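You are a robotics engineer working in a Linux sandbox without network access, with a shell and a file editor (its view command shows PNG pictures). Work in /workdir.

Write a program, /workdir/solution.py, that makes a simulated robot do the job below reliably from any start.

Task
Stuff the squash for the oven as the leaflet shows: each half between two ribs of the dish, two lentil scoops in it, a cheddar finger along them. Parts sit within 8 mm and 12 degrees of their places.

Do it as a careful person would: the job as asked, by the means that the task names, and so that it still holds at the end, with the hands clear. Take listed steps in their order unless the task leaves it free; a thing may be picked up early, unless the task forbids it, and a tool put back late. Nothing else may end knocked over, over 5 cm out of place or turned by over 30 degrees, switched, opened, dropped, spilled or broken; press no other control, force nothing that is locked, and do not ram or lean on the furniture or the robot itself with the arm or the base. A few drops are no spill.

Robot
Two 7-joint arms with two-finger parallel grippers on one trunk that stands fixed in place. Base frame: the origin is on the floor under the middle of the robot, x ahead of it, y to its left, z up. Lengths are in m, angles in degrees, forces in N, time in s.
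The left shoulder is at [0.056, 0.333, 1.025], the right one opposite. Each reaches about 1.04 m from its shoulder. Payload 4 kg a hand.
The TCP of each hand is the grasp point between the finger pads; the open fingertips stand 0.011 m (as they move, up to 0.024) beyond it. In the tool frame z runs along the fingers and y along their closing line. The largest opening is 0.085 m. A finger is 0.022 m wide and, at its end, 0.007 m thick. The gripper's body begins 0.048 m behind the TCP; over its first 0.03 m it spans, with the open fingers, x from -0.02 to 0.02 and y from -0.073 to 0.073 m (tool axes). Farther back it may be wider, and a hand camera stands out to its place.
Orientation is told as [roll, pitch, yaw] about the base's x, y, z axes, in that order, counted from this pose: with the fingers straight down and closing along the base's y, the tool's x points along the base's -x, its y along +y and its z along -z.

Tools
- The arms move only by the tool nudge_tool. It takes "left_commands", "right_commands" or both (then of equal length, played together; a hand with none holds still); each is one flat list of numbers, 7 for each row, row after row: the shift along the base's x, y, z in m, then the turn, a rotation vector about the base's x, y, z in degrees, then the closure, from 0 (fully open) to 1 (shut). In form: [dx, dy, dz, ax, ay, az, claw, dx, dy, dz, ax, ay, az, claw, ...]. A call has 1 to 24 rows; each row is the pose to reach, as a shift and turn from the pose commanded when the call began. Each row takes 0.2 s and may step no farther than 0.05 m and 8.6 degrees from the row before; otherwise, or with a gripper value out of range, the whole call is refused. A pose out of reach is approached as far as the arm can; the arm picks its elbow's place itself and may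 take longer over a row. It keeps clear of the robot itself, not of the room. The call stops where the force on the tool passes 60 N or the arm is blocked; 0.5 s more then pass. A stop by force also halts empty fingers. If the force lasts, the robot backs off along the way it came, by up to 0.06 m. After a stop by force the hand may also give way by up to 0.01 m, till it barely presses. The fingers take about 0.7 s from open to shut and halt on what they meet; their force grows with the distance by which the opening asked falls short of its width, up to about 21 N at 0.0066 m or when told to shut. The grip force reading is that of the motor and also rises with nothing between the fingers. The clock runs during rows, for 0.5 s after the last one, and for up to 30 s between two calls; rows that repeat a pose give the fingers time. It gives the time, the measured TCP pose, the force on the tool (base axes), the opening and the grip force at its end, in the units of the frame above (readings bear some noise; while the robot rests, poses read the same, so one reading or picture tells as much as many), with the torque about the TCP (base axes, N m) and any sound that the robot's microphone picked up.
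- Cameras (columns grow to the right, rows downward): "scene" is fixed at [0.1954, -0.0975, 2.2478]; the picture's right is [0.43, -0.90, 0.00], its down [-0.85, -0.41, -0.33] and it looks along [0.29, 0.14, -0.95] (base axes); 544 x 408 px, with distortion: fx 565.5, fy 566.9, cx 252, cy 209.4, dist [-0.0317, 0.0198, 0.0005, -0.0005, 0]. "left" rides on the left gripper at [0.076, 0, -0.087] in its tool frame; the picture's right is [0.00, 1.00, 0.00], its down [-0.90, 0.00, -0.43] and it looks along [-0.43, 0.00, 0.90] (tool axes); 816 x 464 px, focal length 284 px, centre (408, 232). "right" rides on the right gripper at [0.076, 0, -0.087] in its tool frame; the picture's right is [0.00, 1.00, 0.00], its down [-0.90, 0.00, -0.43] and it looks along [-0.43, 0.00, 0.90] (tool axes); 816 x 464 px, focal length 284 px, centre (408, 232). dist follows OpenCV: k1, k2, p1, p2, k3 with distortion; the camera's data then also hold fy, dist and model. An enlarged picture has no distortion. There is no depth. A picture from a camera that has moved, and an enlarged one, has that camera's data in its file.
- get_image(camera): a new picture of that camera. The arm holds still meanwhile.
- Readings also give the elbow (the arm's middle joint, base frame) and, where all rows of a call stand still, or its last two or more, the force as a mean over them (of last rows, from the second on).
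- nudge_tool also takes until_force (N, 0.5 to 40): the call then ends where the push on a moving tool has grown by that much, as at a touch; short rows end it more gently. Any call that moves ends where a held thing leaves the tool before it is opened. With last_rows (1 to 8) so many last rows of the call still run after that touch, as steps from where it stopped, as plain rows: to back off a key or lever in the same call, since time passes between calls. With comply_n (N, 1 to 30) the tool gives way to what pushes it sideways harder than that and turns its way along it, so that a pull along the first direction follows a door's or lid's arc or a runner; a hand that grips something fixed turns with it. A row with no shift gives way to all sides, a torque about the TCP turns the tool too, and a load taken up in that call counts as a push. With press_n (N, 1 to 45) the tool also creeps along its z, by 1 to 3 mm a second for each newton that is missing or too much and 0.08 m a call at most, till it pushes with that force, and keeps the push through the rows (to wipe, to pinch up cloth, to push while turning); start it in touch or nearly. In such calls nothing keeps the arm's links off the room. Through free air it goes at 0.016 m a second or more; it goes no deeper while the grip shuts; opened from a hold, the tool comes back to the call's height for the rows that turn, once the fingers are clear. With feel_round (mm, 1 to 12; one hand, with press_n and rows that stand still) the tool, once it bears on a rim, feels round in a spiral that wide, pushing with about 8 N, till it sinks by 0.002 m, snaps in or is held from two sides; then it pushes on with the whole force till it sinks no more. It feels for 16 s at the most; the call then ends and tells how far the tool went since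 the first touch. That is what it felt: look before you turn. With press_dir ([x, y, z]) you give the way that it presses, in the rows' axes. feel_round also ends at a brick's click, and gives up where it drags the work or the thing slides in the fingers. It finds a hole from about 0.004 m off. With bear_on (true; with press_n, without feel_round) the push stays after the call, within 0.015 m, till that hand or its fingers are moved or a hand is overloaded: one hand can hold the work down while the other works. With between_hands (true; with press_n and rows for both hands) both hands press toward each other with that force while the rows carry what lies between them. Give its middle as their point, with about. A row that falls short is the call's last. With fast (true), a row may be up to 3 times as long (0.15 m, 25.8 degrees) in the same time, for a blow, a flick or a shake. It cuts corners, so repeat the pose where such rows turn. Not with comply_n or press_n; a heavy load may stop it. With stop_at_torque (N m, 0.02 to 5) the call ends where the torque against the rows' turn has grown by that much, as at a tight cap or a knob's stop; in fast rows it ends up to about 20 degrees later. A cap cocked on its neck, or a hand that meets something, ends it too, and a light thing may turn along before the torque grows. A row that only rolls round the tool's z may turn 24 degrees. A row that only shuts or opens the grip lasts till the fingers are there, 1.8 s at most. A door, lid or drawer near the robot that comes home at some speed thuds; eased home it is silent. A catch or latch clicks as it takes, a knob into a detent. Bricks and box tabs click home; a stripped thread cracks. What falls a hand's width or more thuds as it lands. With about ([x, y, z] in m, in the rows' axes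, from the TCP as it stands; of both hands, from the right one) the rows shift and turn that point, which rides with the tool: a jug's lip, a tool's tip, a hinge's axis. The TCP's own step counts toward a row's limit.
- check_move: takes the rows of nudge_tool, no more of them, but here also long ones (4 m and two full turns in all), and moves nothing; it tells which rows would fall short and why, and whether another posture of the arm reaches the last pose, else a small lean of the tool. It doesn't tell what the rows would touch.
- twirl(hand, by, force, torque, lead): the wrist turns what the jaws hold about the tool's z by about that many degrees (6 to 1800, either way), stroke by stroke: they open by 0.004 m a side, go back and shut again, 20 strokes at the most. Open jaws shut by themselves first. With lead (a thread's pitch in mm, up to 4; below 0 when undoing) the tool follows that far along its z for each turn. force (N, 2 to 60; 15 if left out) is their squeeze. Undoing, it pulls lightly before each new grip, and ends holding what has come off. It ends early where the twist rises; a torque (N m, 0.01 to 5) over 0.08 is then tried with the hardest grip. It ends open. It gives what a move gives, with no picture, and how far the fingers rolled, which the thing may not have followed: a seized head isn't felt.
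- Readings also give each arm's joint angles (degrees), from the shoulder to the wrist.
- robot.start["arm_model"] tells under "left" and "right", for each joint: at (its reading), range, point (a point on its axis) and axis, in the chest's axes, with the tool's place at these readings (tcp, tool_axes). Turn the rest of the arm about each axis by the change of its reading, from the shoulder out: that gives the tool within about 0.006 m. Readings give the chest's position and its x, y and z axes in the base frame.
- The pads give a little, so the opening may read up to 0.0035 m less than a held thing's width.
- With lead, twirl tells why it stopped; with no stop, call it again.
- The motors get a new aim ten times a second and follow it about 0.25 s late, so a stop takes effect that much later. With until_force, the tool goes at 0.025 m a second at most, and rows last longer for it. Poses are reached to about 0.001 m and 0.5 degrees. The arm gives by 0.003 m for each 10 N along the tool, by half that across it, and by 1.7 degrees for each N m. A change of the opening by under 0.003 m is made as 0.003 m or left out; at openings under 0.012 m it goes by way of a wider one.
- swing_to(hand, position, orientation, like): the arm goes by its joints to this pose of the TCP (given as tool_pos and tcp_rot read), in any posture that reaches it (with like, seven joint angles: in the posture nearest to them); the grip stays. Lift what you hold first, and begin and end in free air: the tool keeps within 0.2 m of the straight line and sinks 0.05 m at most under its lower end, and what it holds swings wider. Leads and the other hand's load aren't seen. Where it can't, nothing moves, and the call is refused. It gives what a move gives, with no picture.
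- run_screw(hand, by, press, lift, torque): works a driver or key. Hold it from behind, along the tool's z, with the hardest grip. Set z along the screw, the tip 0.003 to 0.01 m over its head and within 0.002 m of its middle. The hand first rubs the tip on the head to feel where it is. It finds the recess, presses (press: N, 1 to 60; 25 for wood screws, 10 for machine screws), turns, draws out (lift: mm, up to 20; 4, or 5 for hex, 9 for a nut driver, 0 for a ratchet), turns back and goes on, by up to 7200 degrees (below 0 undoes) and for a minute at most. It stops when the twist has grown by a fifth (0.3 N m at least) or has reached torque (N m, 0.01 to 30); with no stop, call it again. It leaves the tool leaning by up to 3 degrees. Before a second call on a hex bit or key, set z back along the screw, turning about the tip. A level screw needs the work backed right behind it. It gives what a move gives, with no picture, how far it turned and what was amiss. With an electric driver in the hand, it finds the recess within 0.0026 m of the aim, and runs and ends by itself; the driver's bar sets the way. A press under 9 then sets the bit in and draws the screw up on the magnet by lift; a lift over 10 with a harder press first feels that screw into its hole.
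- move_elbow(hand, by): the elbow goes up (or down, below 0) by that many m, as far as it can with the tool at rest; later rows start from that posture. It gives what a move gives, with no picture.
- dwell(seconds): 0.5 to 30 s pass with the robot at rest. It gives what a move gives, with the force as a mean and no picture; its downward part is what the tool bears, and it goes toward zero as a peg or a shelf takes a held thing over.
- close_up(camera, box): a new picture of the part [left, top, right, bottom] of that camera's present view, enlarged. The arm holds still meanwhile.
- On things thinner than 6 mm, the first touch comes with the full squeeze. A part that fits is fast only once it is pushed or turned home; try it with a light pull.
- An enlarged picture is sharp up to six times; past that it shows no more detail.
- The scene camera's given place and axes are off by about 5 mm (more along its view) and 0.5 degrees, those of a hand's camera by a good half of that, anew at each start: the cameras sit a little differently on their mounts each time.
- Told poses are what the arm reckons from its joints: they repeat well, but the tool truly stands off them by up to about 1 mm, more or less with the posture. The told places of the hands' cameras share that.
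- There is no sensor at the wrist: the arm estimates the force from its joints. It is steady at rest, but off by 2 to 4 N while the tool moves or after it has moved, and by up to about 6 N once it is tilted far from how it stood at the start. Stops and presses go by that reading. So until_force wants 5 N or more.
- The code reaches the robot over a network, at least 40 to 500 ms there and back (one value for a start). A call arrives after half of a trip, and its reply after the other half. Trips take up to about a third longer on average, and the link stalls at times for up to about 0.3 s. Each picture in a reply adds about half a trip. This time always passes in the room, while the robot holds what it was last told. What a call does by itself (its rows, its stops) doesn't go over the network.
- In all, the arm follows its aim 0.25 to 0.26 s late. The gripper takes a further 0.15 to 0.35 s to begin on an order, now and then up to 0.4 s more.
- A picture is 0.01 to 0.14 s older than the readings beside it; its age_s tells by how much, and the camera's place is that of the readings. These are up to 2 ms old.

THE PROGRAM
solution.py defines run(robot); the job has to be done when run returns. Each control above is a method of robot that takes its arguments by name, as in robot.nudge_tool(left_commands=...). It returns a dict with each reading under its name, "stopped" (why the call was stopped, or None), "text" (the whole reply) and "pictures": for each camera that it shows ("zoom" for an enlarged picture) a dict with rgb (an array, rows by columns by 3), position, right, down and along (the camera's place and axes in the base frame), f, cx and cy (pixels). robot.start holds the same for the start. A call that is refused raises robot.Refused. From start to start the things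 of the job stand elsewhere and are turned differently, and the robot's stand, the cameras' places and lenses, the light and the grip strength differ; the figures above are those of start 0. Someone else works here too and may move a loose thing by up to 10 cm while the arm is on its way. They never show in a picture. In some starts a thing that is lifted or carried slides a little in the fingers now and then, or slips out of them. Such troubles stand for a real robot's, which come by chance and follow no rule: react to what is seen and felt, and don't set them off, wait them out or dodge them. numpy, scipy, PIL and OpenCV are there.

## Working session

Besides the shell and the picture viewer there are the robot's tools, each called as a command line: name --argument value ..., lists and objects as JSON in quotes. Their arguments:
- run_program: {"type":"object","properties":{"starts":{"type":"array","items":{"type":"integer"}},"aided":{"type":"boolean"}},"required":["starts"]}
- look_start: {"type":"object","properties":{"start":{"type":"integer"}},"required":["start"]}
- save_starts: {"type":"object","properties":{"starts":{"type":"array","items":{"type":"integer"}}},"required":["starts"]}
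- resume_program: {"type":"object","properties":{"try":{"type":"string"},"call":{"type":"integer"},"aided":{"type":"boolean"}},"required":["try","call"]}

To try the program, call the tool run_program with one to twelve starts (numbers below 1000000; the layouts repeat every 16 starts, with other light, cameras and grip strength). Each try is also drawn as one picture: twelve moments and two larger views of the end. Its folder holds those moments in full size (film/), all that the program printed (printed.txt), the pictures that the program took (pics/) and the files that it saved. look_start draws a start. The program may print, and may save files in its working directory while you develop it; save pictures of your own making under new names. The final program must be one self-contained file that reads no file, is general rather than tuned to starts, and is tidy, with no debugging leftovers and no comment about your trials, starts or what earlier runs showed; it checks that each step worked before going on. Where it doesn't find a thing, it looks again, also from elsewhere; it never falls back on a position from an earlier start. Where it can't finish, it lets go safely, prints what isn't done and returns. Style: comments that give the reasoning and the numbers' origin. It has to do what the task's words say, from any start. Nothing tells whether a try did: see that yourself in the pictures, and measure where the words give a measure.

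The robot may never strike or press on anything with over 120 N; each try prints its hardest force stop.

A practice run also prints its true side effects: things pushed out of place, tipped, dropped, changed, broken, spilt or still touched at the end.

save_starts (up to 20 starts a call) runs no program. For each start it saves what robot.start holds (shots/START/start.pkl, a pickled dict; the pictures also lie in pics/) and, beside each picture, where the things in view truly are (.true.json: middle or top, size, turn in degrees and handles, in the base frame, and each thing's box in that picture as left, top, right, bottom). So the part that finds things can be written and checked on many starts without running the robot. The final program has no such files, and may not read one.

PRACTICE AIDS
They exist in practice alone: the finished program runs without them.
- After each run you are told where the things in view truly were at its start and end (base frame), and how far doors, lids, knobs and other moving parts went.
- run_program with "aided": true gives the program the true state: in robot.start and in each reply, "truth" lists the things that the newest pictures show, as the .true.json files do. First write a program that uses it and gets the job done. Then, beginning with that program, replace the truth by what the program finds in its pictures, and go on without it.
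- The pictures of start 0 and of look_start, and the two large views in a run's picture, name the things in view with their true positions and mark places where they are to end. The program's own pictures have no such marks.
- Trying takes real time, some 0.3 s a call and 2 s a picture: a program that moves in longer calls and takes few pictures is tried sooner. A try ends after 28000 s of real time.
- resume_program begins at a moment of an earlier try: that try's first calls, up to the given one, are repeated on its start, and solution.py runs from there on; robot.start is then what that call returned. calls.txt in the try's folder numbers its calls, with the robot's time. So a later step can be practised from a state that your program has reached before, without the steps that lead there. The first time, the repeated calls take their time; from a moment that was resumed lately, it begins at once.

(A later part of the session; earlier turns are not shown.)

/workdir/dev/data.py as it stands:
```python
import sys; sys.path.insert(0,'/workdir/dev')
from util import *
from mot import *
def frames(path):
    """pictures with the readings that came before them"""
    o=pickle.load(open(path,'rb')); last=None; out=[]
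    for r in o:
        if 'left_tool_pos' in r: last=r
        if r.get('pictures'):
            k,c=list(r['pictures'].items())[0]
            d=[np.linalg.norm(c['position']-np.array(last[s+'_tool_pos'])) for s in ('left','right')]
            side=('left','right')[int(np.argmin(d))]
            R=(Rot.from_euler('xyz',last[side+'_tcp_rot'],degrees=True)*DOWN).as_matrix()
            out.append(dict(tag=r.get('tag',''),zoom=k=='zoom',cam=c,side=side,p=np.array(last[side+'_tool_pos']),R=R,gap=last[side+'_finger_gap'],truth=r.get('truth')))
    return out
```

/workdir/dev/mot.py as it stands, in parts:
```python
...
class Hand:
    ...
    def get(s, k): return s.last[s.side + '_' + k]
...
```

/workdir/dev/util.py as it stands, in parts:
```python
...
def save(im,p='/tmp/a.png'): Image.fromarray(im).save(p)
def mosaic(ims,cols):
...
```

View /tmp/a.png

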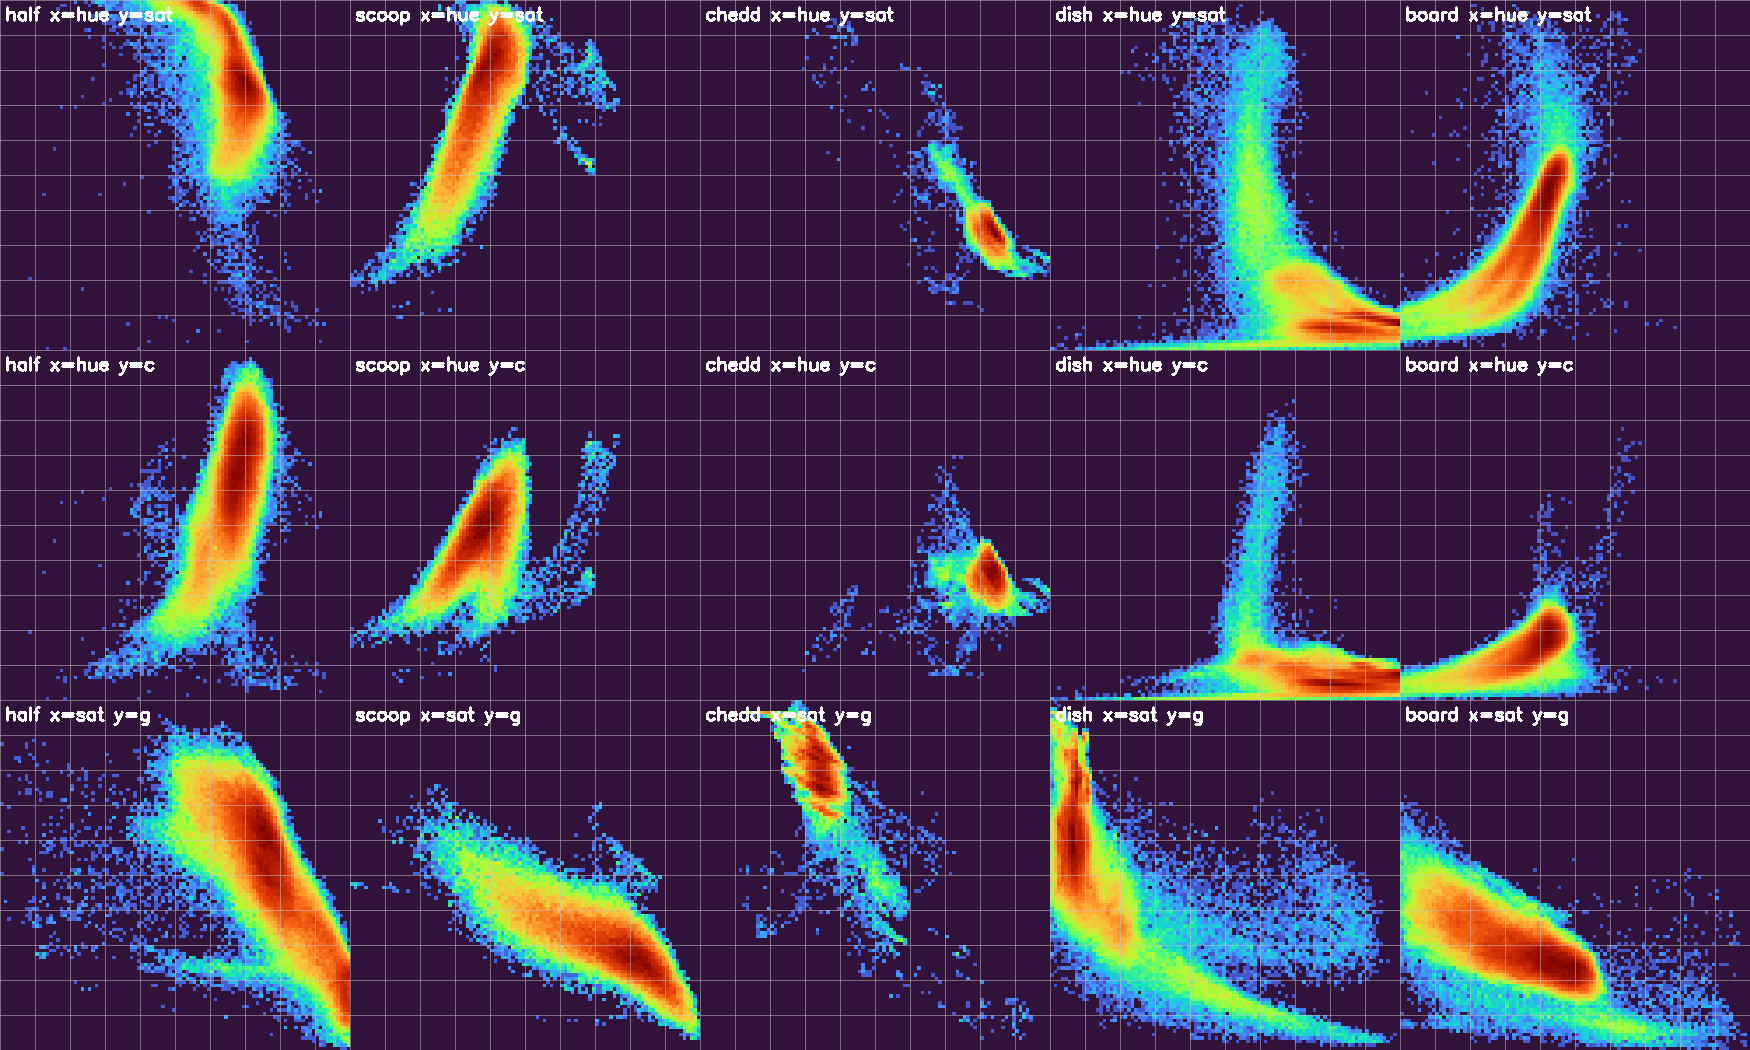

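```bash
cd /workdir && cat > dev/per.py <<'E'
from dataclasses import dataclass, replace

import cv2
import numpy as np
from scipy.spatial.transform import Rotation as Rot

UP = np.array([0.0, 0.0, 1.0])


def turn(degrees):
    return Rot.from_euler('z', degrees, degrees=True)


def oval(a, b, z, power):
    t = np.linspace(0, 2 * np.pi, 48, endpoint=False)
    r = (abs(np.cos(t)) ** power + abs(np.sin(t)) ** power) ** (-1 / power)
    return np.c_[a * r * np.cos(t), b * r * np.sin(t), np.full(len(t), z)]


def oblong(a, b, z, corner):
    t = np.radians([90 * q + d for q in range(4) for d in (1, 23, 45, 67, 89)])
    c, s = np.cos(t), np.sin(t)
    return np.c_[np.sign(c) * (a - corner) + corner * c, np.sign(s) * (b - corner) + corner * s,
                 np.full(len(t), z)]


RINGS = {
    'dish': [oblong(0.085, 0.137, 0.026, 0.02)],
    'half': [oval(0.0615, 0.027, 0.031, 2.6), oval(0.060, 0.027, 0.018, 2.6), oval(0.045, 0.016, 0, 2.6)],
    'scoop': [oval(r, r, z, 2) for r, z in ((0.0157, 0.012), (0.009, 0), (0.0135, 0.004), (0.0148, 0.018),
                                            (0.012, 0.024), (0.009, 0.027))],
    'cheddar': [oblong(0.035, 0.014, z, 0.001) for z in (0.010, 0)],
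}
HULLS = {kind: [np.concatenate(rings)] for kind, rings in RINGS.items()}
HULLS['pads'] = [np.concatenate([oblong(0.011, 0.0188, y, 0.003)[:, [0, 2, 1]] * [1, s, 1] + [0, 0, 0.011 - 0.0188]
                                 for y in (0.0425, 0.0495)]) for s in (1, -1)]


@dataclass(eq=False)
class Thing:
    kind: str
    pos: np.ndarray
    rot: Rot
    seen: float = 0.0
    match: float = 0.0

    @property
    def yaw(self):
        x = self.rot.apply([1, 0, 0])
        return fold(np.degrees(np.arctan2(x[1], x[0])))

    @property
    def tilt(self):
        return np.degrees(np.arccos(np.clip(self.rot.apply(UP)[2], -1, 1)))

    def at(self, points):
        return self.pos + self.rot.apply(points)


def fold(degrees):
    return (degrees + 90) % 180 - 90


def ramp(value, low, high):
    return np.clip((value - low) / (high - low), 0, 1)


def finger_tip(gap):
    return 0.011 + np.sqrt(0.0575 ** 2 - (0.037 - (0.085 - gap) / 2) ** 2) - 0.044


def gripper_blocks(gap):
    g, t = gap / 2, finger_tip(gap)
    pad = [(0.011, g, t), (0.011, g + 0.007, t), (0.011, g, t - 0.038), (0.011, g + 0.013, t - 0.038),
           (0.008, g + 0.011, t - 0.008)]
    link = [(0.019, g + 0.001, t - 0.046), (0.012, g + 0.02, t - 0.036), (0.02, g + 0.048, t - 0.066),
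            (0.02, 0.073, -0.085), (0.02, 0.008, -0.085)]
    palm = [(0.024, 0, -0.052), (0.024, 0.035, -0.052), (0.038, 0, -0.075), (0.038, 0.045, -0.075)]
    return [np.array([(sx * x, sy * y, z) for x, y, z in block for sx in (1, -1)])
            for block in (pad, link, palm) for sy in (1, -1)]


def white_of(rgb):
    px = cv2.GaussianBlur(rgb.astype(np.float32), (0, 0), 1.5).reshape(-1, 3)
    high, low = px.max(1), px.min(1)
    px = px[(high < 245) & (high > 100) & (low > 0.7 * high)]
    if len(px) < 500:
        return np.full(3, 190.0)
    blue = px[:, 2] / px[:, 0]
    cloth = px[blue >= np.percentile(blue, 60)]
    return np.median(cloth / cloth[:, 1:2], 0) * np.percentile(px[:, 1], 75)


class View:
    def __init__(self, picture, origin, white, blocks=()):
        self.origin = origin
        self.axes = np.array([picture['right'], picture['down'], picture['along']], float)
        self.f = picture['f']
        self.centre = np.array([picture['cx'], picture['cy']]) - 0.5
        self.rgb = cv2.GaussianBlur(picture['rgb'].astype(np.float32), (0, 0), 0.9) / np.float32(white)
        r, g, b = np.moveaxis(self.rgb, -1, 0)
        chroma = r - b
        hue = (g - b) / np.maximum(chroma, 0.02)
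        rich = chroma + chroma / np.maximum(r, 0.02)
        coloured = ramp(chroma, 0.12, 0.22)
        yellow = ramp(hue, 0.48, 0.58)
        self.maps = {
            'half': coloured * yellow * ramp(hue, 0.92, 0.84) * ramp(rich, 0.85, 1.1),
            'scoop': coloured * (1 - yellow) * ramp(hue, 0.08, 0.18) * ramp(rich - 2.2 * hue, -0.12, 0.15),
            'cheddar': ramp(chroma, 0.15, 0.25) * ramp(hue, 0.58, 0.68) * ramp(rich, 1.12, 0.9) * ramp(g, 0.25, 0.45),
            'dish': ramp(b, 0.3, 0.5) * ramp(chroma, 0.28, 0.18) * ramp(chroma, -0.15, -0.05),
            'pads': ramp(chroma, 0.2, 0.1) * ramp(g, 0.9, 0.7),
        }
        clear = np.ones(r.shape, np.uint8)
        for block in blocks:
            corners = np.clip(self.project(block), -5000, 5000).astype(np.int32)
            cv2.fillConvexPoly(clear, cv2.convexHull(corners), 0)
        self.clear = clear.astype(np.float32)

    def depth(self, points):
        return np.maximum((points - self.origin) @ self.axes[2], 0.005)

    def project(self, points):
        return self.centre + self.f * ((points - self.origin) @ self.axes[:2].T) / self.depth(points)[..., None]


def sample(image, uv):
    uv = uv.astype(np.float32)
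    return cv2.remap(image, uv[..., 0], uv[..., 1], cv2.INTER_LINEAR)


def outline(view, points, count=90):
    uv = view.project(points)
    loop = cv2.convexHull(uv.astype(np.float32), returnPoints=False).ravel()
    loop = np.r_[loop, loop[0]]
    steps = np.diff(uv[loop], axis=0)
    lengths = np.linalg.norm(steps, axis=1) + 1e-9
    way = np.r_[0, np.cumsum(lengths)]
    marks = (np.arange(count) + 0.5) * way[-1] / count
    side = np.searchsorted(way, marks) - 1
    share = ((marks - way[side]) / lengths[side])[:, None]
    spots = points[loop[side]] * (1 - share) + points[loop[side + 1]] * share
    return spots, steps[side][:, ::-1] * [1, -1] / lengths[side, None]


def edges(view, kind, points, reach):
    spots, normals = outline(view, points)
    pixel = view.depth(spots) / view.f
    span = max(reach / pixel.mean(), 2.0)
    offsets = np.arange(-int(2 * span) - 6, int(2 * span) + 7) * 0.5
    uv = view.project(spots)[:, None] + offsets[:, None] * normals[:, None]
    own, rgb, clear = sample(view.maps[kind], uv), sample(view.rgb, uv), sample(view.clear, uv)
    step = (own[:, :-12] + own[:, 2:-10] - own[:, 10:-2] - own[:, 12:]) / 2
    step *= clear[:, :-12] * clear[:, 12:]
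    sharp = np.linalg.norm(rgb[:, 5:-7] - rgb[:, 7:-5], axis=2)
    offsets = offsets[6:-6]
    score = np.maximum(step, 0) * sharp * np.exp(-0.5 * (offsets / span) ** 2)
    best = score.argmax(1)
    near = (abs(offsets - offsets[best, None]) < 1.1) * score ** 2
    miss = (near @ offsets) / (near.sum(1) + 1e-12) * pixel
    weight = ramp(step[np.arange(len(best)), best], 0.15, 0.5)
    ray = (uv[:, uv.shape[1] // 2] - view.centre) / view.f
    push = np.c_[normals, -(normals * ray).sum(1)] @ view.axes
    middle = clear.shape[1] // 2
    return spots, push, miss, weight, clear[:, middle - 6:middle + 7].min(1) > 0.5, pixel


def fit(thing, views, height=0.0005, tilt=0.1, reach=0.008):
    start, thing = thing, replace(thing)
    spin = 0.1 if thing.kind in ('scoop', 'pads') else 30
    stiffness = 1 / np.r_[0.03, 0.03, height, np.radians([tilt, tilt, spin])] ** 2
    for reach in np.geomspace(reach, 0.002, 6):
        found = [edges(view, thing.kind, thing.at(hull), reach) for view in views for hull in HULLS[thing.kind]]
        spots, push, miss, weight, visible, pixel = (np.concatenate(part) for part in zip(*found))
        rows = np.c_[push, np.cross(spots - thing.pos, push)]
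        moved = np.r_[thing.pos - start.pos, (thing.rot * start.rot.inv()).as_rotvec()]
        change = np.zeros(6)
        for _ in range(3):
            w = weight / (1 + ((miss - rows @ change) / (0.35 * reach)) ** 2) / (2 * pixel) ** 2
            change = np.linalg.solve((rows.T * w) @ rows + np.diag(stiffness), (rows.T * w) @ miss - stiffness * moved)
        thing.pos, thing.rot = thing.pos + change[:3], Rot.from_rotvec(change[3:]) * thing.rot
    on_edge = (weight > 0.5) & (abs(miss - rows @ change) < 0.001 + 0.7 * pixel)
    thing.seen, thing.match = visible.mean(), on_edge[visible].sum() / max(visible.sum(), 1)
    return thing


def candidates(view, kind, level, middle, extent, yaws, least=0.35, cell=0.002):
    ring = RINGS[kind][0]
    xs, ys = (m + np.arange(-e, e, cell) for m, e in zip(middle, extent))
    grid = np.stack(np.meshgrid(xs, ys, [level + ring[0, 2]], indexing='ij'), -1)[:, :, 0]
    plan = sample(view.maps[kind] * view.clear, view.project(grid))
    half = int(np.linalg.norm(ring[:, :2], axis=1).max() / cell) + 6
    disc = cv2.getStructuringElement(cv2.MORPH_ELLIPSE, (9, 9))
    scores = []
    for yaw in yaws:
        body = np.zeros((2 * half + 1,) * 2, np.uint8)
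        corners = turn(yaw).apply(ring)[:, 1::-1] / cell + half
        cv2.fillConvexPoly(body, np.round(corners * 16).astype(np.int32), 1, shift=4)
        inner, outer = body - cv2.erode(body, disc), cv2.dilate(body, disc) - body
        scores.append(cv2.filter2D(plan, -1, np.float32(inner / inner.sum() - outer / outer.sum()),
                                   borderType=cv2.BORDER_CONSTANT))
    best, which = np.max(scores, 0), np.argmax(scores, 0)
    found = []
    while best.max() > least and len(found) < 12:
        i, j = np.unravel_index(best.argmax(), best.shape)
        found.append(Thing(kind, np.array([xs[i], ys[j], level]), turn(yaws[which[i, j]]), match=float(best[i, j])))
        cv2.circle(best, (int(j), int(i)), int(1.5 * ring[:, 1].max() / cell), 0, -1)
    return found
E
cat > dev/t1.py <<'E'
import sys,glob; sys.path.insert(0,'dev')
from data import *
from per import *
import per
np.set_printoptions(precision=2,suppress=True,linewidth=220)
KIND={'half':'half','scoop':'scoop','chedd':'cheddar','dish':'dish'}
def truth_things(T):
    out=[]
    for t in T:
        for k,v in KIND.items():
            if k in t['name'] and t['tilt']<3: out.append(Thing(v,np.array([*t['centre'][:2],t['foot_top_z'][0]]),turn(t['yaw']+90)))
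    return out
MOUNT=np.array([0.076,0,-0.087])
def draw(view,things,im=None):
    im=np.uint8(np.clip(view.rgb*200,0,255)) if im is None else im
    for t in things:
        for h in HULLS[t.kind]:
            uv=cv2.convexHull(view.project(t.at(h)).astype(np.float32))
            cv2.polylines(im,[np.round(uv*16).astype(np.int32)],True,(0,255,0) if t.match>0.6 else (255,0,255),1,cv2.LINE_AA,4)
    return im
def calib(f,white):
    v=View(f['cam'],f['p']+f['R']@MOUNT,white)
    t=Thing('pads',f['p'],Rot.from_matrix(f['R']))
    t=fit(t,[v],height=0.03,reach=0.012); t=fit(t,[v],height=0.03,reach=0.003)
    return MOUNT-f['R'].T@(t.pos-f['p']),t,v
if __name__=='__main__':
  ims=[]
  for path in sorted(glob.glob('runs/006*/out.pkl')):
    F=frames(path)
    for side in ('left','right'):
        G=[f for f in F if f['side']==side]
        if len(G)<5: continue
        W=white_of(G[0]['cam']['rgb'])
        m0,t,v=calib(G[0],W); m1,t1,v1=calib(G[1],W); ims.append(draw(v1,[t1])[40:340])
        # mount from truth
        m=m1.copy(); rv=np.zeros(3)
        for it in range(2):
            A=[];B=[];K=[]
            for f in G:
                if f['zoom']: continue
                v=View(f['cam'],f['p']+f['R']@m,W,[f['p']+b@f['R'].T for b in gripper_blocks(f['gap'])])
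                for t in truth_things(f['truth']):
                    ray=(t.pos-v.origin); 
                    if np.hypot(*ray[:2])>-0.8*ray[2]: continue
                    q=fit(t,[v])
                    if q.seen<0.7 or q.match<0.7: continue
                    ray=(t.pos+[0,0,RINGS[t.kind][0][0,2]]-v.origin); ray=ray/ray[2]
                    J=np.array([[1,0,-ray[0]],[0,1,-ray[1]]])@f['R']
                    A.append(J);B.append((t.pos-q.pos)[:2]-ray[:2]*(t.pos-q.pos)[2]);K.append(t.kind)
            A=np.concatenate(A);B=np.concatenate(B); d=np.linalg.lstsq(A,B,rcond=None)[0]
            if it==0: b0=B
            m=m+d
        print(path[9:15],side,'pads',1000*(m0-MOUNT),'zoom',1000*(m1-MOUNT),round(t1.match,2),'truth',1000*(m-MOUNT),'diff',1000*(m-m1),'rms',round(1000*b0.std(),2),round(1000*(B-A@d).std(),2),len(K))
  save(mosaic(ims,2))
E
time python3 dev/t1.py
```

```text
start0 left pads [-3.02  1.31 -1.  ] zoom [-2.34  1.56 -2.09] 0.47 truth [-0.21  0.73 -4.26] diff [ 2.12 -0.83 -2.16] rms 1.33 0.76 37
start0 right pads [-2.59 -0.46  8.9 ] zoom [ 0.49 -1.53  6.22] 0.62 truth [ 0.87 -2.07  6.28] diff [ 0.37 -0.54  0.06] rms 0.85 0.86 63
start1 left pads [-3.14  0.6   6.4 ] zoom [-0.07  1.63  3.97] 0.58 truth [-1.61  0.95  5.42] diff [-1.55 -0.68  1.45] rms 1.4 0.72 33
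start1 right pads [-2.23 -0.66 -1.95] zoom [-1.44 -0.85 -3.19] 0.46 truth [-1.14 -0.69 -3.36] diff [ 0.3   0.17 -0.18] rms 0.92 0.9 79
start3 left pads [-0.49  1.56  0.14] zoom [ 7.51  5.14 -6.73] 0.45 truth [ 1.73  3.13 -3.76] diff [-5.78 -2.    2.96] rms 3.83 0.75 46
start3 right pads [0.61 1.67 1.8 ] zoom [ 4.    0.68 -0.39] 0.51 truth [ 3.16  1.2  -0.02] diff [-0.84  0.52  0.38] rms 0.71 0.66 90
start5 left pads [ 1.34 -4.11  2.74] zoom [ 8.91 -1.23 -3.22] 0.4 truth [ 3.47 -3.43 -0.36] diff [-5.44 -2.21  2.87] rms 3.92 0.96 36
start5 right pads [-0.73  2.94 -2.61] zoom [ 1.99  1.92 -6.14] 0.46 truth [ 0.56  2.44 -5.41] diff [-1.43  0.53  0.73] rms 0.84 0.66 75
start6 left pads [-2.66 -1.37 11.63] zoom [ 0.32 -0.3   9.09] 0.65 truth [ 0.03 -1.23  9.04] diff [-0.29 -0.94 -0.05] rms 0.91 0.65 37
start6 right pads [0.27 2.03 2.3 ] zoom [ 3.32  0.94 -0.34] 0.51 truth [ 3.09  1.89 -0.79] diff [-0.24  0.95 -0.45] rms 0.81 0.74 89
real	0m23.111s
user	0m22.458s
sys	0m0.538s
```

View /tmp/a.png

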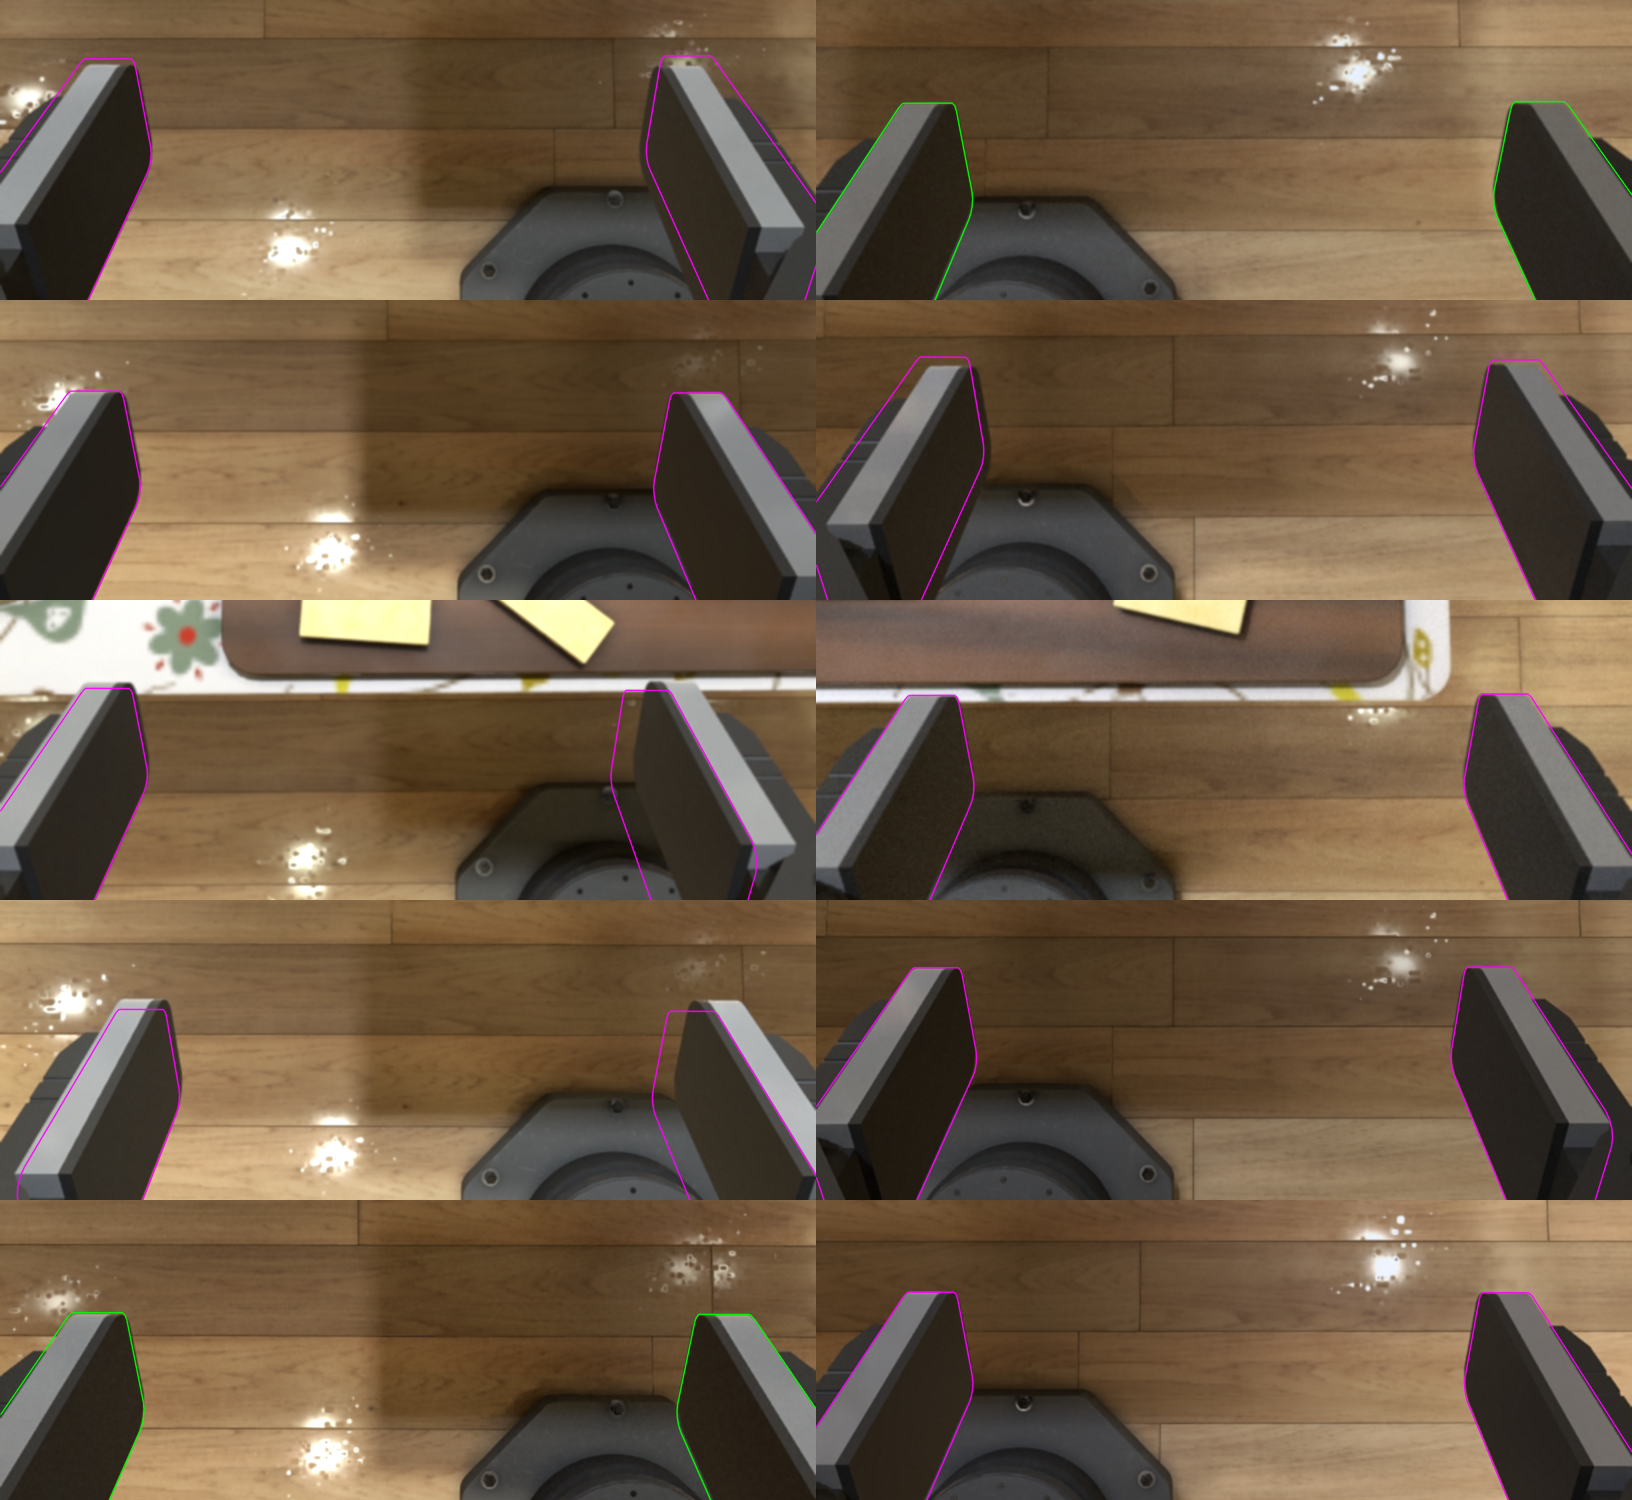

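```bash
cd /workdir && python3 - <<'E'
s=open('dev/per.py').read()
s=s.replace("for y in (0.0425, 0.0495)]","for y in (0.0425, 0.0445)]").replace("ramp(chroma, 0.2, 0.1) * ramp(g, 0.9, 0.7)","ramp(chroma, 0.2, 0.12) * ramp(g, 0.42, 0.28)")
open('dev/per.py','w').write(s)
s=open('dev/t1.py').read()
s=s.replace("""    t=fit(t,[v],height=0.03,reach=0.012); t=fit(t,[v],height=0.03,reach=0.003)
""","""    t=max((fit(replace(t,pos=t.at([x,0,z])),[v],height=0.03) for x in (-.004,.004) for z in (-.008,0,.008)),key=lambda t:t.match)
    t=fit(t,[v],height=0.03,reach=0.002)
""")
open('dev/t1.py','w').write(s)
E
time python3 dev/t1.py
```

```text
start0 left pads [ 0.4   2.45 -3.72] zoom [ 0.31  2.36 -3.79] 0.81 truth [-0.24  0.72 -4.23] diff [-0.55 -1.65 -0.44] rms 1.34 0.77 36
start0 right pads [ 0.68 -1.53  6.23] zoom [ 0.63 -1.39  5.95] 0.84 truth [ 0.88 -2.06  6.26] diff [ 0.24 -0.67  0.31] rms 0.88 0.86 63
start1 left pads [0.35 1.65 3.64] zoom [0.28 1.56 3.64] 0.76 truth [-1.61  0.94  5.42] diff [-1.89 -0.62  1.79] rms 1.54 0.72 33
start1 right pads [ 1.05 -1.67 -4.84] zoom [ 1.   -1.59 -4.95] 0.79 truth [-1.09 -0.66 -3.5 ] diff [-2.09  0.92  1.45] rms 1.2 0.91 78
start3 left pads [ 3.6   2.9  -3.14] zoom [ 3.43  2.76 -2.95] 0.77 truth [ 1.74  3.14 -3.77] diff [-1.7   0.37 -0.82] rms 1.13 0.75 46
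start3 right pads [ 4.3   0.73 -0.72] zoom [ 4.3   0.85 -0.85] 0.77 truth [ 3.18  1.2  -0.07] diff [-1.12  0.35  0.79] rms 0.83 0.65 89
start5 left pads [ 4.71 -3.17 -0.18] zoom [ 4.63 -3.22 -0.15] 0.54 truth [ 3.35 -3.57 -0.31] diff [-1.28 -0.35 -0.16] rms 1.23 0.91 37
start5 right pads [ 2.27  1.96 -6.17] zoom [ 2.25  1.96 -6.18] 0.76 truth [ 0.5   2.4  -5.26] diff [-1.75  0.44  0.92] rms 0.91 0.64 74
start6 left pads [ 0.48 -0.38  9.13] zoom [ 0.48 -0.41  8.91] 0.89 truth [ 0.01 -1.23  9.06] diff [-0.46 -0.82  0.15] rms 0.9 0.65 37
start6 right pads [ 3.54  1.   -0.49] zoom [ 3.51  1.06 -0.49] 0.74 truth [ 3.08  1.89 -0.79] diff [-0.42  0.83 -0.3 ] rms 0.77 0.74 88
real	0m21.962s
user	0m21.758s
sys	0m0.354s
```

View /tmp/a.png

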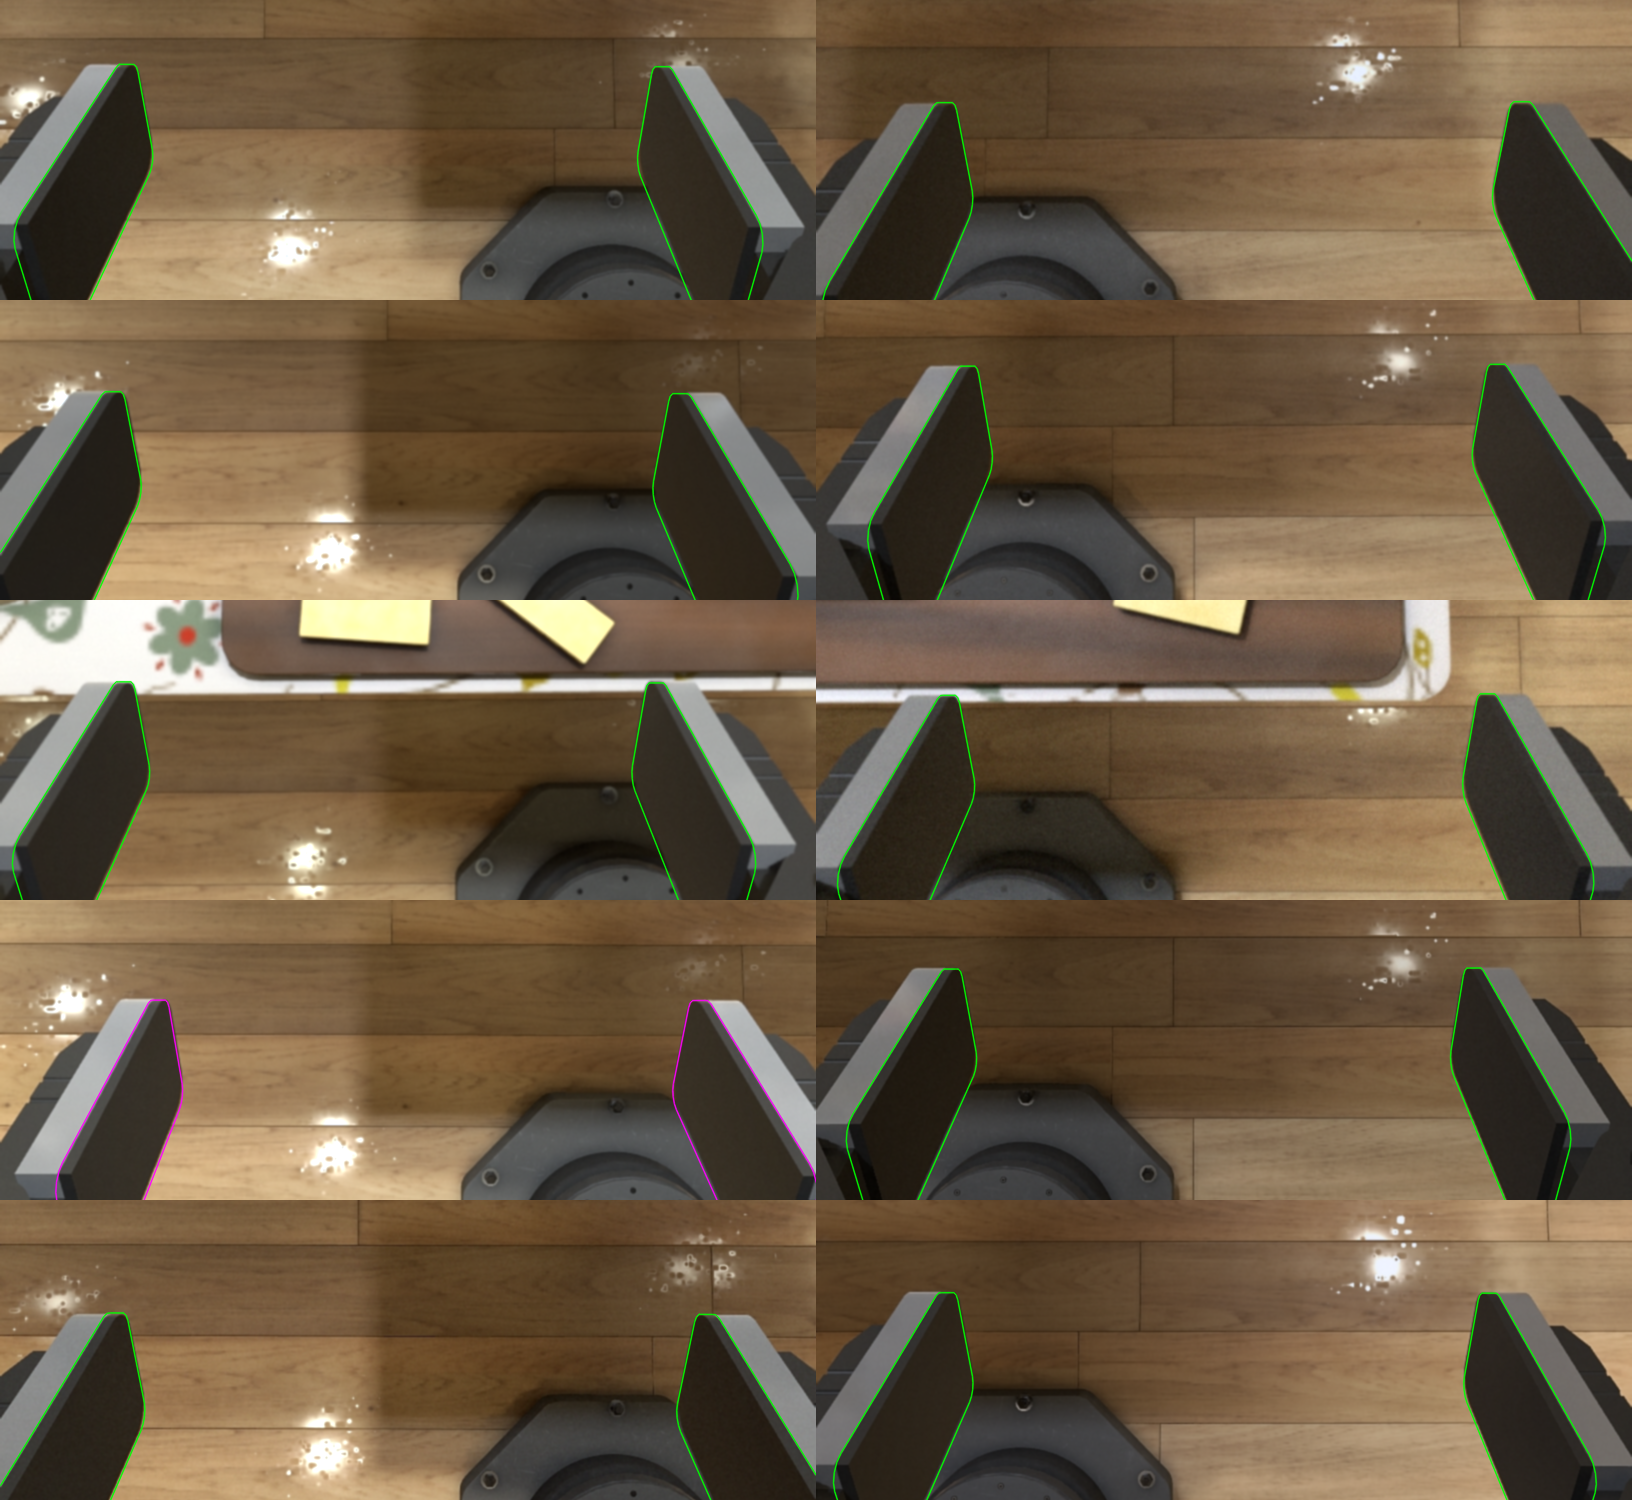

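```bash
cd /workdir && cat > dev/t2.py <<'E'
from t1 import *
from scipy.optimize import least_squares
def views(pattern='runs/006*/out.pkl'):
  for path in sorted(glob.glob(pattern)):
    F=frames(path)
    for side in ('left','right'):
        G=[f for f in F if f['side']==side and not f['zoom']]
        if len(G)<5: continue
        W=white_of(G[0]['cam']['rgb']); m=calib(G[0],W)[0]
        for f in G:
            f['run']=path.split('/')[1]
            yield f,View(f['cam'],f['p']+f['R']@m,W,[f['p']+b@f['R'].T for b in gripper_blocks(f['gap'])])
MODEL={'half':(lambda p:[oval(p[0],p[1],.031,p[2]*100),oval(p[3],p[4],.022,p[2]*100),oval(p[7],p[8],.010,p[2]*100),oval(p[5],p[6],0,p[2]*100)],[.0615,.027,.026,.060,.027,.045,.016,.055,.023]),
 'scoop':(lambda p:[oval(r,r,z,2) for r,z in zip(p,(0.0135,0,.004,.009,.018,.023,.027))],[.0157,.009,.0135,.0155,.0148,.012,.009]),
 'cheddar':(lambda p:[oblong(p[0],p[1],z,.001) for z in (.01,0)],[.035,.014]),
 'dish':(lambda p:[oblong(p[0],p[1],.026,p[2])],[.085,.137,.02])}
if __name__=='__main__':
  for it in range(2):
    O={k:[] for k in MODEL}; Z={k:[] for k in MODEL}
    for f,v in views():
        for t in truth_things(f['truth']):
            ray=t.pos-v.origin; ob=np.hypot(*ray[:2])/-ray[2]
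            if ob>1.2: continue
            q=fit(t,[v])
            if q.seen<0.6 or q.match<0.5: continue
            sp,push,miss,w,vis,px=edges(v,t.kind,q.at(HULLS[t.kind][0]),0.003)
            _,n=outline(v,q.at(HULLS[t.kind][0])); ok=(w>.5)&vis
            O[t.kind].append((v.origin,v.axes,v.centre,q,(v.project(sp)+n*(miss/px)[:,None])[ok],n[ok],px.mean()))
            if ob<0.4 and px.mean()<0.001:
                z=fit(q,[v],height=0.01); Z[t.kind].append([*(1000*(q.pos-t.pos)[:2]),fold(q.yaw-t.yaw),1000*(z.pos[2]-t.pos[2]),q.match,q.seen])
    for k,(mk,p0) in MODEL.items():
        z=np.array(Z[k]); print(k,len(z),'x y yaw zfree match seen: mean',z.mean(0),'sd',z.std(0),'min match',z[:,4].min())
        def res(p):
            H=np.concatenate(mk(p)); out=[]
            for o,ax,c,q,e,n,px in O[k][::max(1,len(O[k])//150)]:
                d=(q.at(H)-o)@ax.T; uv=c+284.2*d[:,:2]/d[:,2:]
                out.append(((e*n).sum(1)-(n@uv.T).max(1))*px*1000)
            return np.r_[np.concatenate(out),(p-np.array(p0))*300]
        r=least_squares(res,p0,loss='cauchy',f_scale=0.6,x_scale=0.001,diff_step=0.003)
        print('   ',r.x*1000,'median abs',np.median(abs(res(np.array(p0)))).round(2),np.median(abs(r.fun)).round(2))
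        HULLS[k][0]=np.concatenate(mk(r.x))
E
time python3 dev/t2.py
```

```text
half 141 x y yaw zfree match seen: mean [1.04 0.05 0.16 0.53 0.98 0.83] sd [0.67 0.92 0.34 3.18 0.04 0.13] min match 0.7868852459016393
    [61.41 26.98 26.79 61.15 27.54 43.96 13.1  50.16 20.17] median abs 0.34 0.29
scoop 175 x y yaw zfree match seen: mean [ 0.68  0.62 -0.    9.87  0.86  0.94] sd [0.78 1.06 0.   6.14 0.12 0.11] min match 0.6
    [16.13  9.   15.28 16.27 15.46 12.95  8.89] median abs 0.73 0.45
cheddar 47 x y yaw zfree match seen: mean [ 0.66 -0.28  0.55 -1.85  0.96  0.88] sd [0.76 1.1  1.65 2.75 0.06 0.16] min match 0.75
    [34.77 13.72] median abs 0.3 0.23
dish 39 x y yaw zfree match seen: mean [-0.23 -0.2   0.02 -2.84  0.65  0.71] sd [1.4  1.6  0.46 1.09 0.1  0.05] min match 0.5
    [ 84.87 136.34  17.8 ] median abs 0.37 0.28
half 141 x y yaw zfree match seen: mean [1.   0.05 0.15 0.27 0.98 0.83] sd [0.65 0.92 0.3  2.79 0.04 0.13] min match 0.7903225806451613
    [61.5  27.06 26.85 61.54 27.15 42.14 10.2  51.84 17.5 ] median abs 0.33 0.24
scoop 175 x y yaw zfree match seen: mean [0.61 0.69 0.   2.48 0.92 0.93] sd [0.66 0.91 0.   5.51 0.09 0.13] min match 0.6444444444444445
    [16.3   9.   15.73 16.33 15.69 13.06  8.65] median abs 0.85 0.36
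cheddar 47 x y yaw zfree match seen: mean [ 0.74 -0.28  0.57 -0.04  0.96  0.89] sd [0.77 1.07 1.49 2.28 0.06 0.15] min match 0.7808219178082192
    [34.69 13.66] median abs 0.33 0.22
dish 43 x y yaw zfree match seen: mean [-0.15 -0.29  0.06 -2.08  0.7   0.72] sd [1.37 1.25 0.42 1.04 0.11 0.04] min match 0.5074626865671642
    [ 84.77 135.91  16.98] median abs 0.74 0.22
real	0m40.532s
user	0m47.654s
sys	0m0.504s
```

```bash
cd /workdir && python3 - <<'E'
s=open('dev/per.py').read()
i=s.index("RINGS = {"); j=s.index("HULLS = {")
s=s[:i]+'''RINGS = {
    'dish': [oblong(0.0845, 0.1355, 0.026, 0.017)],
    'half': [oval(a, b, z, 2.7) for a, b, z in ((0.0615, 0.027, 0.031), (0.0615, 0.0272, 0.022),
                                                (0.053, 0.019, 0.010), (0.042, 0.011, 0))],
    'scoop': [oval(r, r, z, 2) for r, z in ((0.0163, 0.012), (0.011, 0), (0.0155, 0.005), (0.0157, 0.018),
                                            (0.013, 0.023), (0.009, 0.027))],
    'cheddar': [oblong(0.0348, 0.0138, z, 0.001) for z in (0.010, 0)],
}
'''+s[j:]
open('dev/per.py','w').write(s)
E
cat > dev/t3.py <<'E'
from t2 import *
import time
ims=[]
want=[('006_start3','left',0),('006_start0','right',0),('006_start0','left',2),('006_start5','left',8),('006_start6','right',5),('006_start3','right',11),('006_start0','right',18),('006_start0','left',16),('006_start1','left',11),('006_start5','right',20)]
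cnt={}
for f,v in views():
    key=(f['run'],f['side']); cnt[key]=cnt.get(key,-1)+1
    if (*key,cnt[key]) not in want: continue
    t0=time.time(); out=[]
    for k in ('dish','half','scoop','cheddar'):
        for c in candidates(v,k,0.76,[0.65,v.origin[1]],[0.25,0.55],np.arange(-90,90,10) if k in('half','cheddar') else [0] if k=='scoop' else np.arange(-30,31,3)):
            q=fit(c,[v],height=0.02 if k!='dish' else 0.002); q.score=c.match; out.append(q)
    im=draw(v,out); im=np.uint8(im*(0.6+0.4*v.clear[...,None]))
    for q in out:
        u=v.project(q.pos); cv2.putText(im,f'{q.kind[0]}{q.score*100:.0f}/{q.match*100:.0f}',(int(u[0])-20,int(u[1])),0,.4,(0,255,255),1)
    print(key,round(time.time()-t0,2)); ims.append(im)
save(mosaic(ims,2))
E
python3 dev/t3.py
```

```text
('006_start0', 'left') 0.59
('006_start0', 'left') 0.63
('006_start0', 'right') 0.59
('006_start0', 'right') 0.43
('006_start1', 'left') 0.51
('006_start3', 'left') 0.52
('006_start3', 'right') 0.5
('006_start5', 'left') 0.46
('006_start5', 'right') 0.49
('006_start6', 'right') 0.47
```

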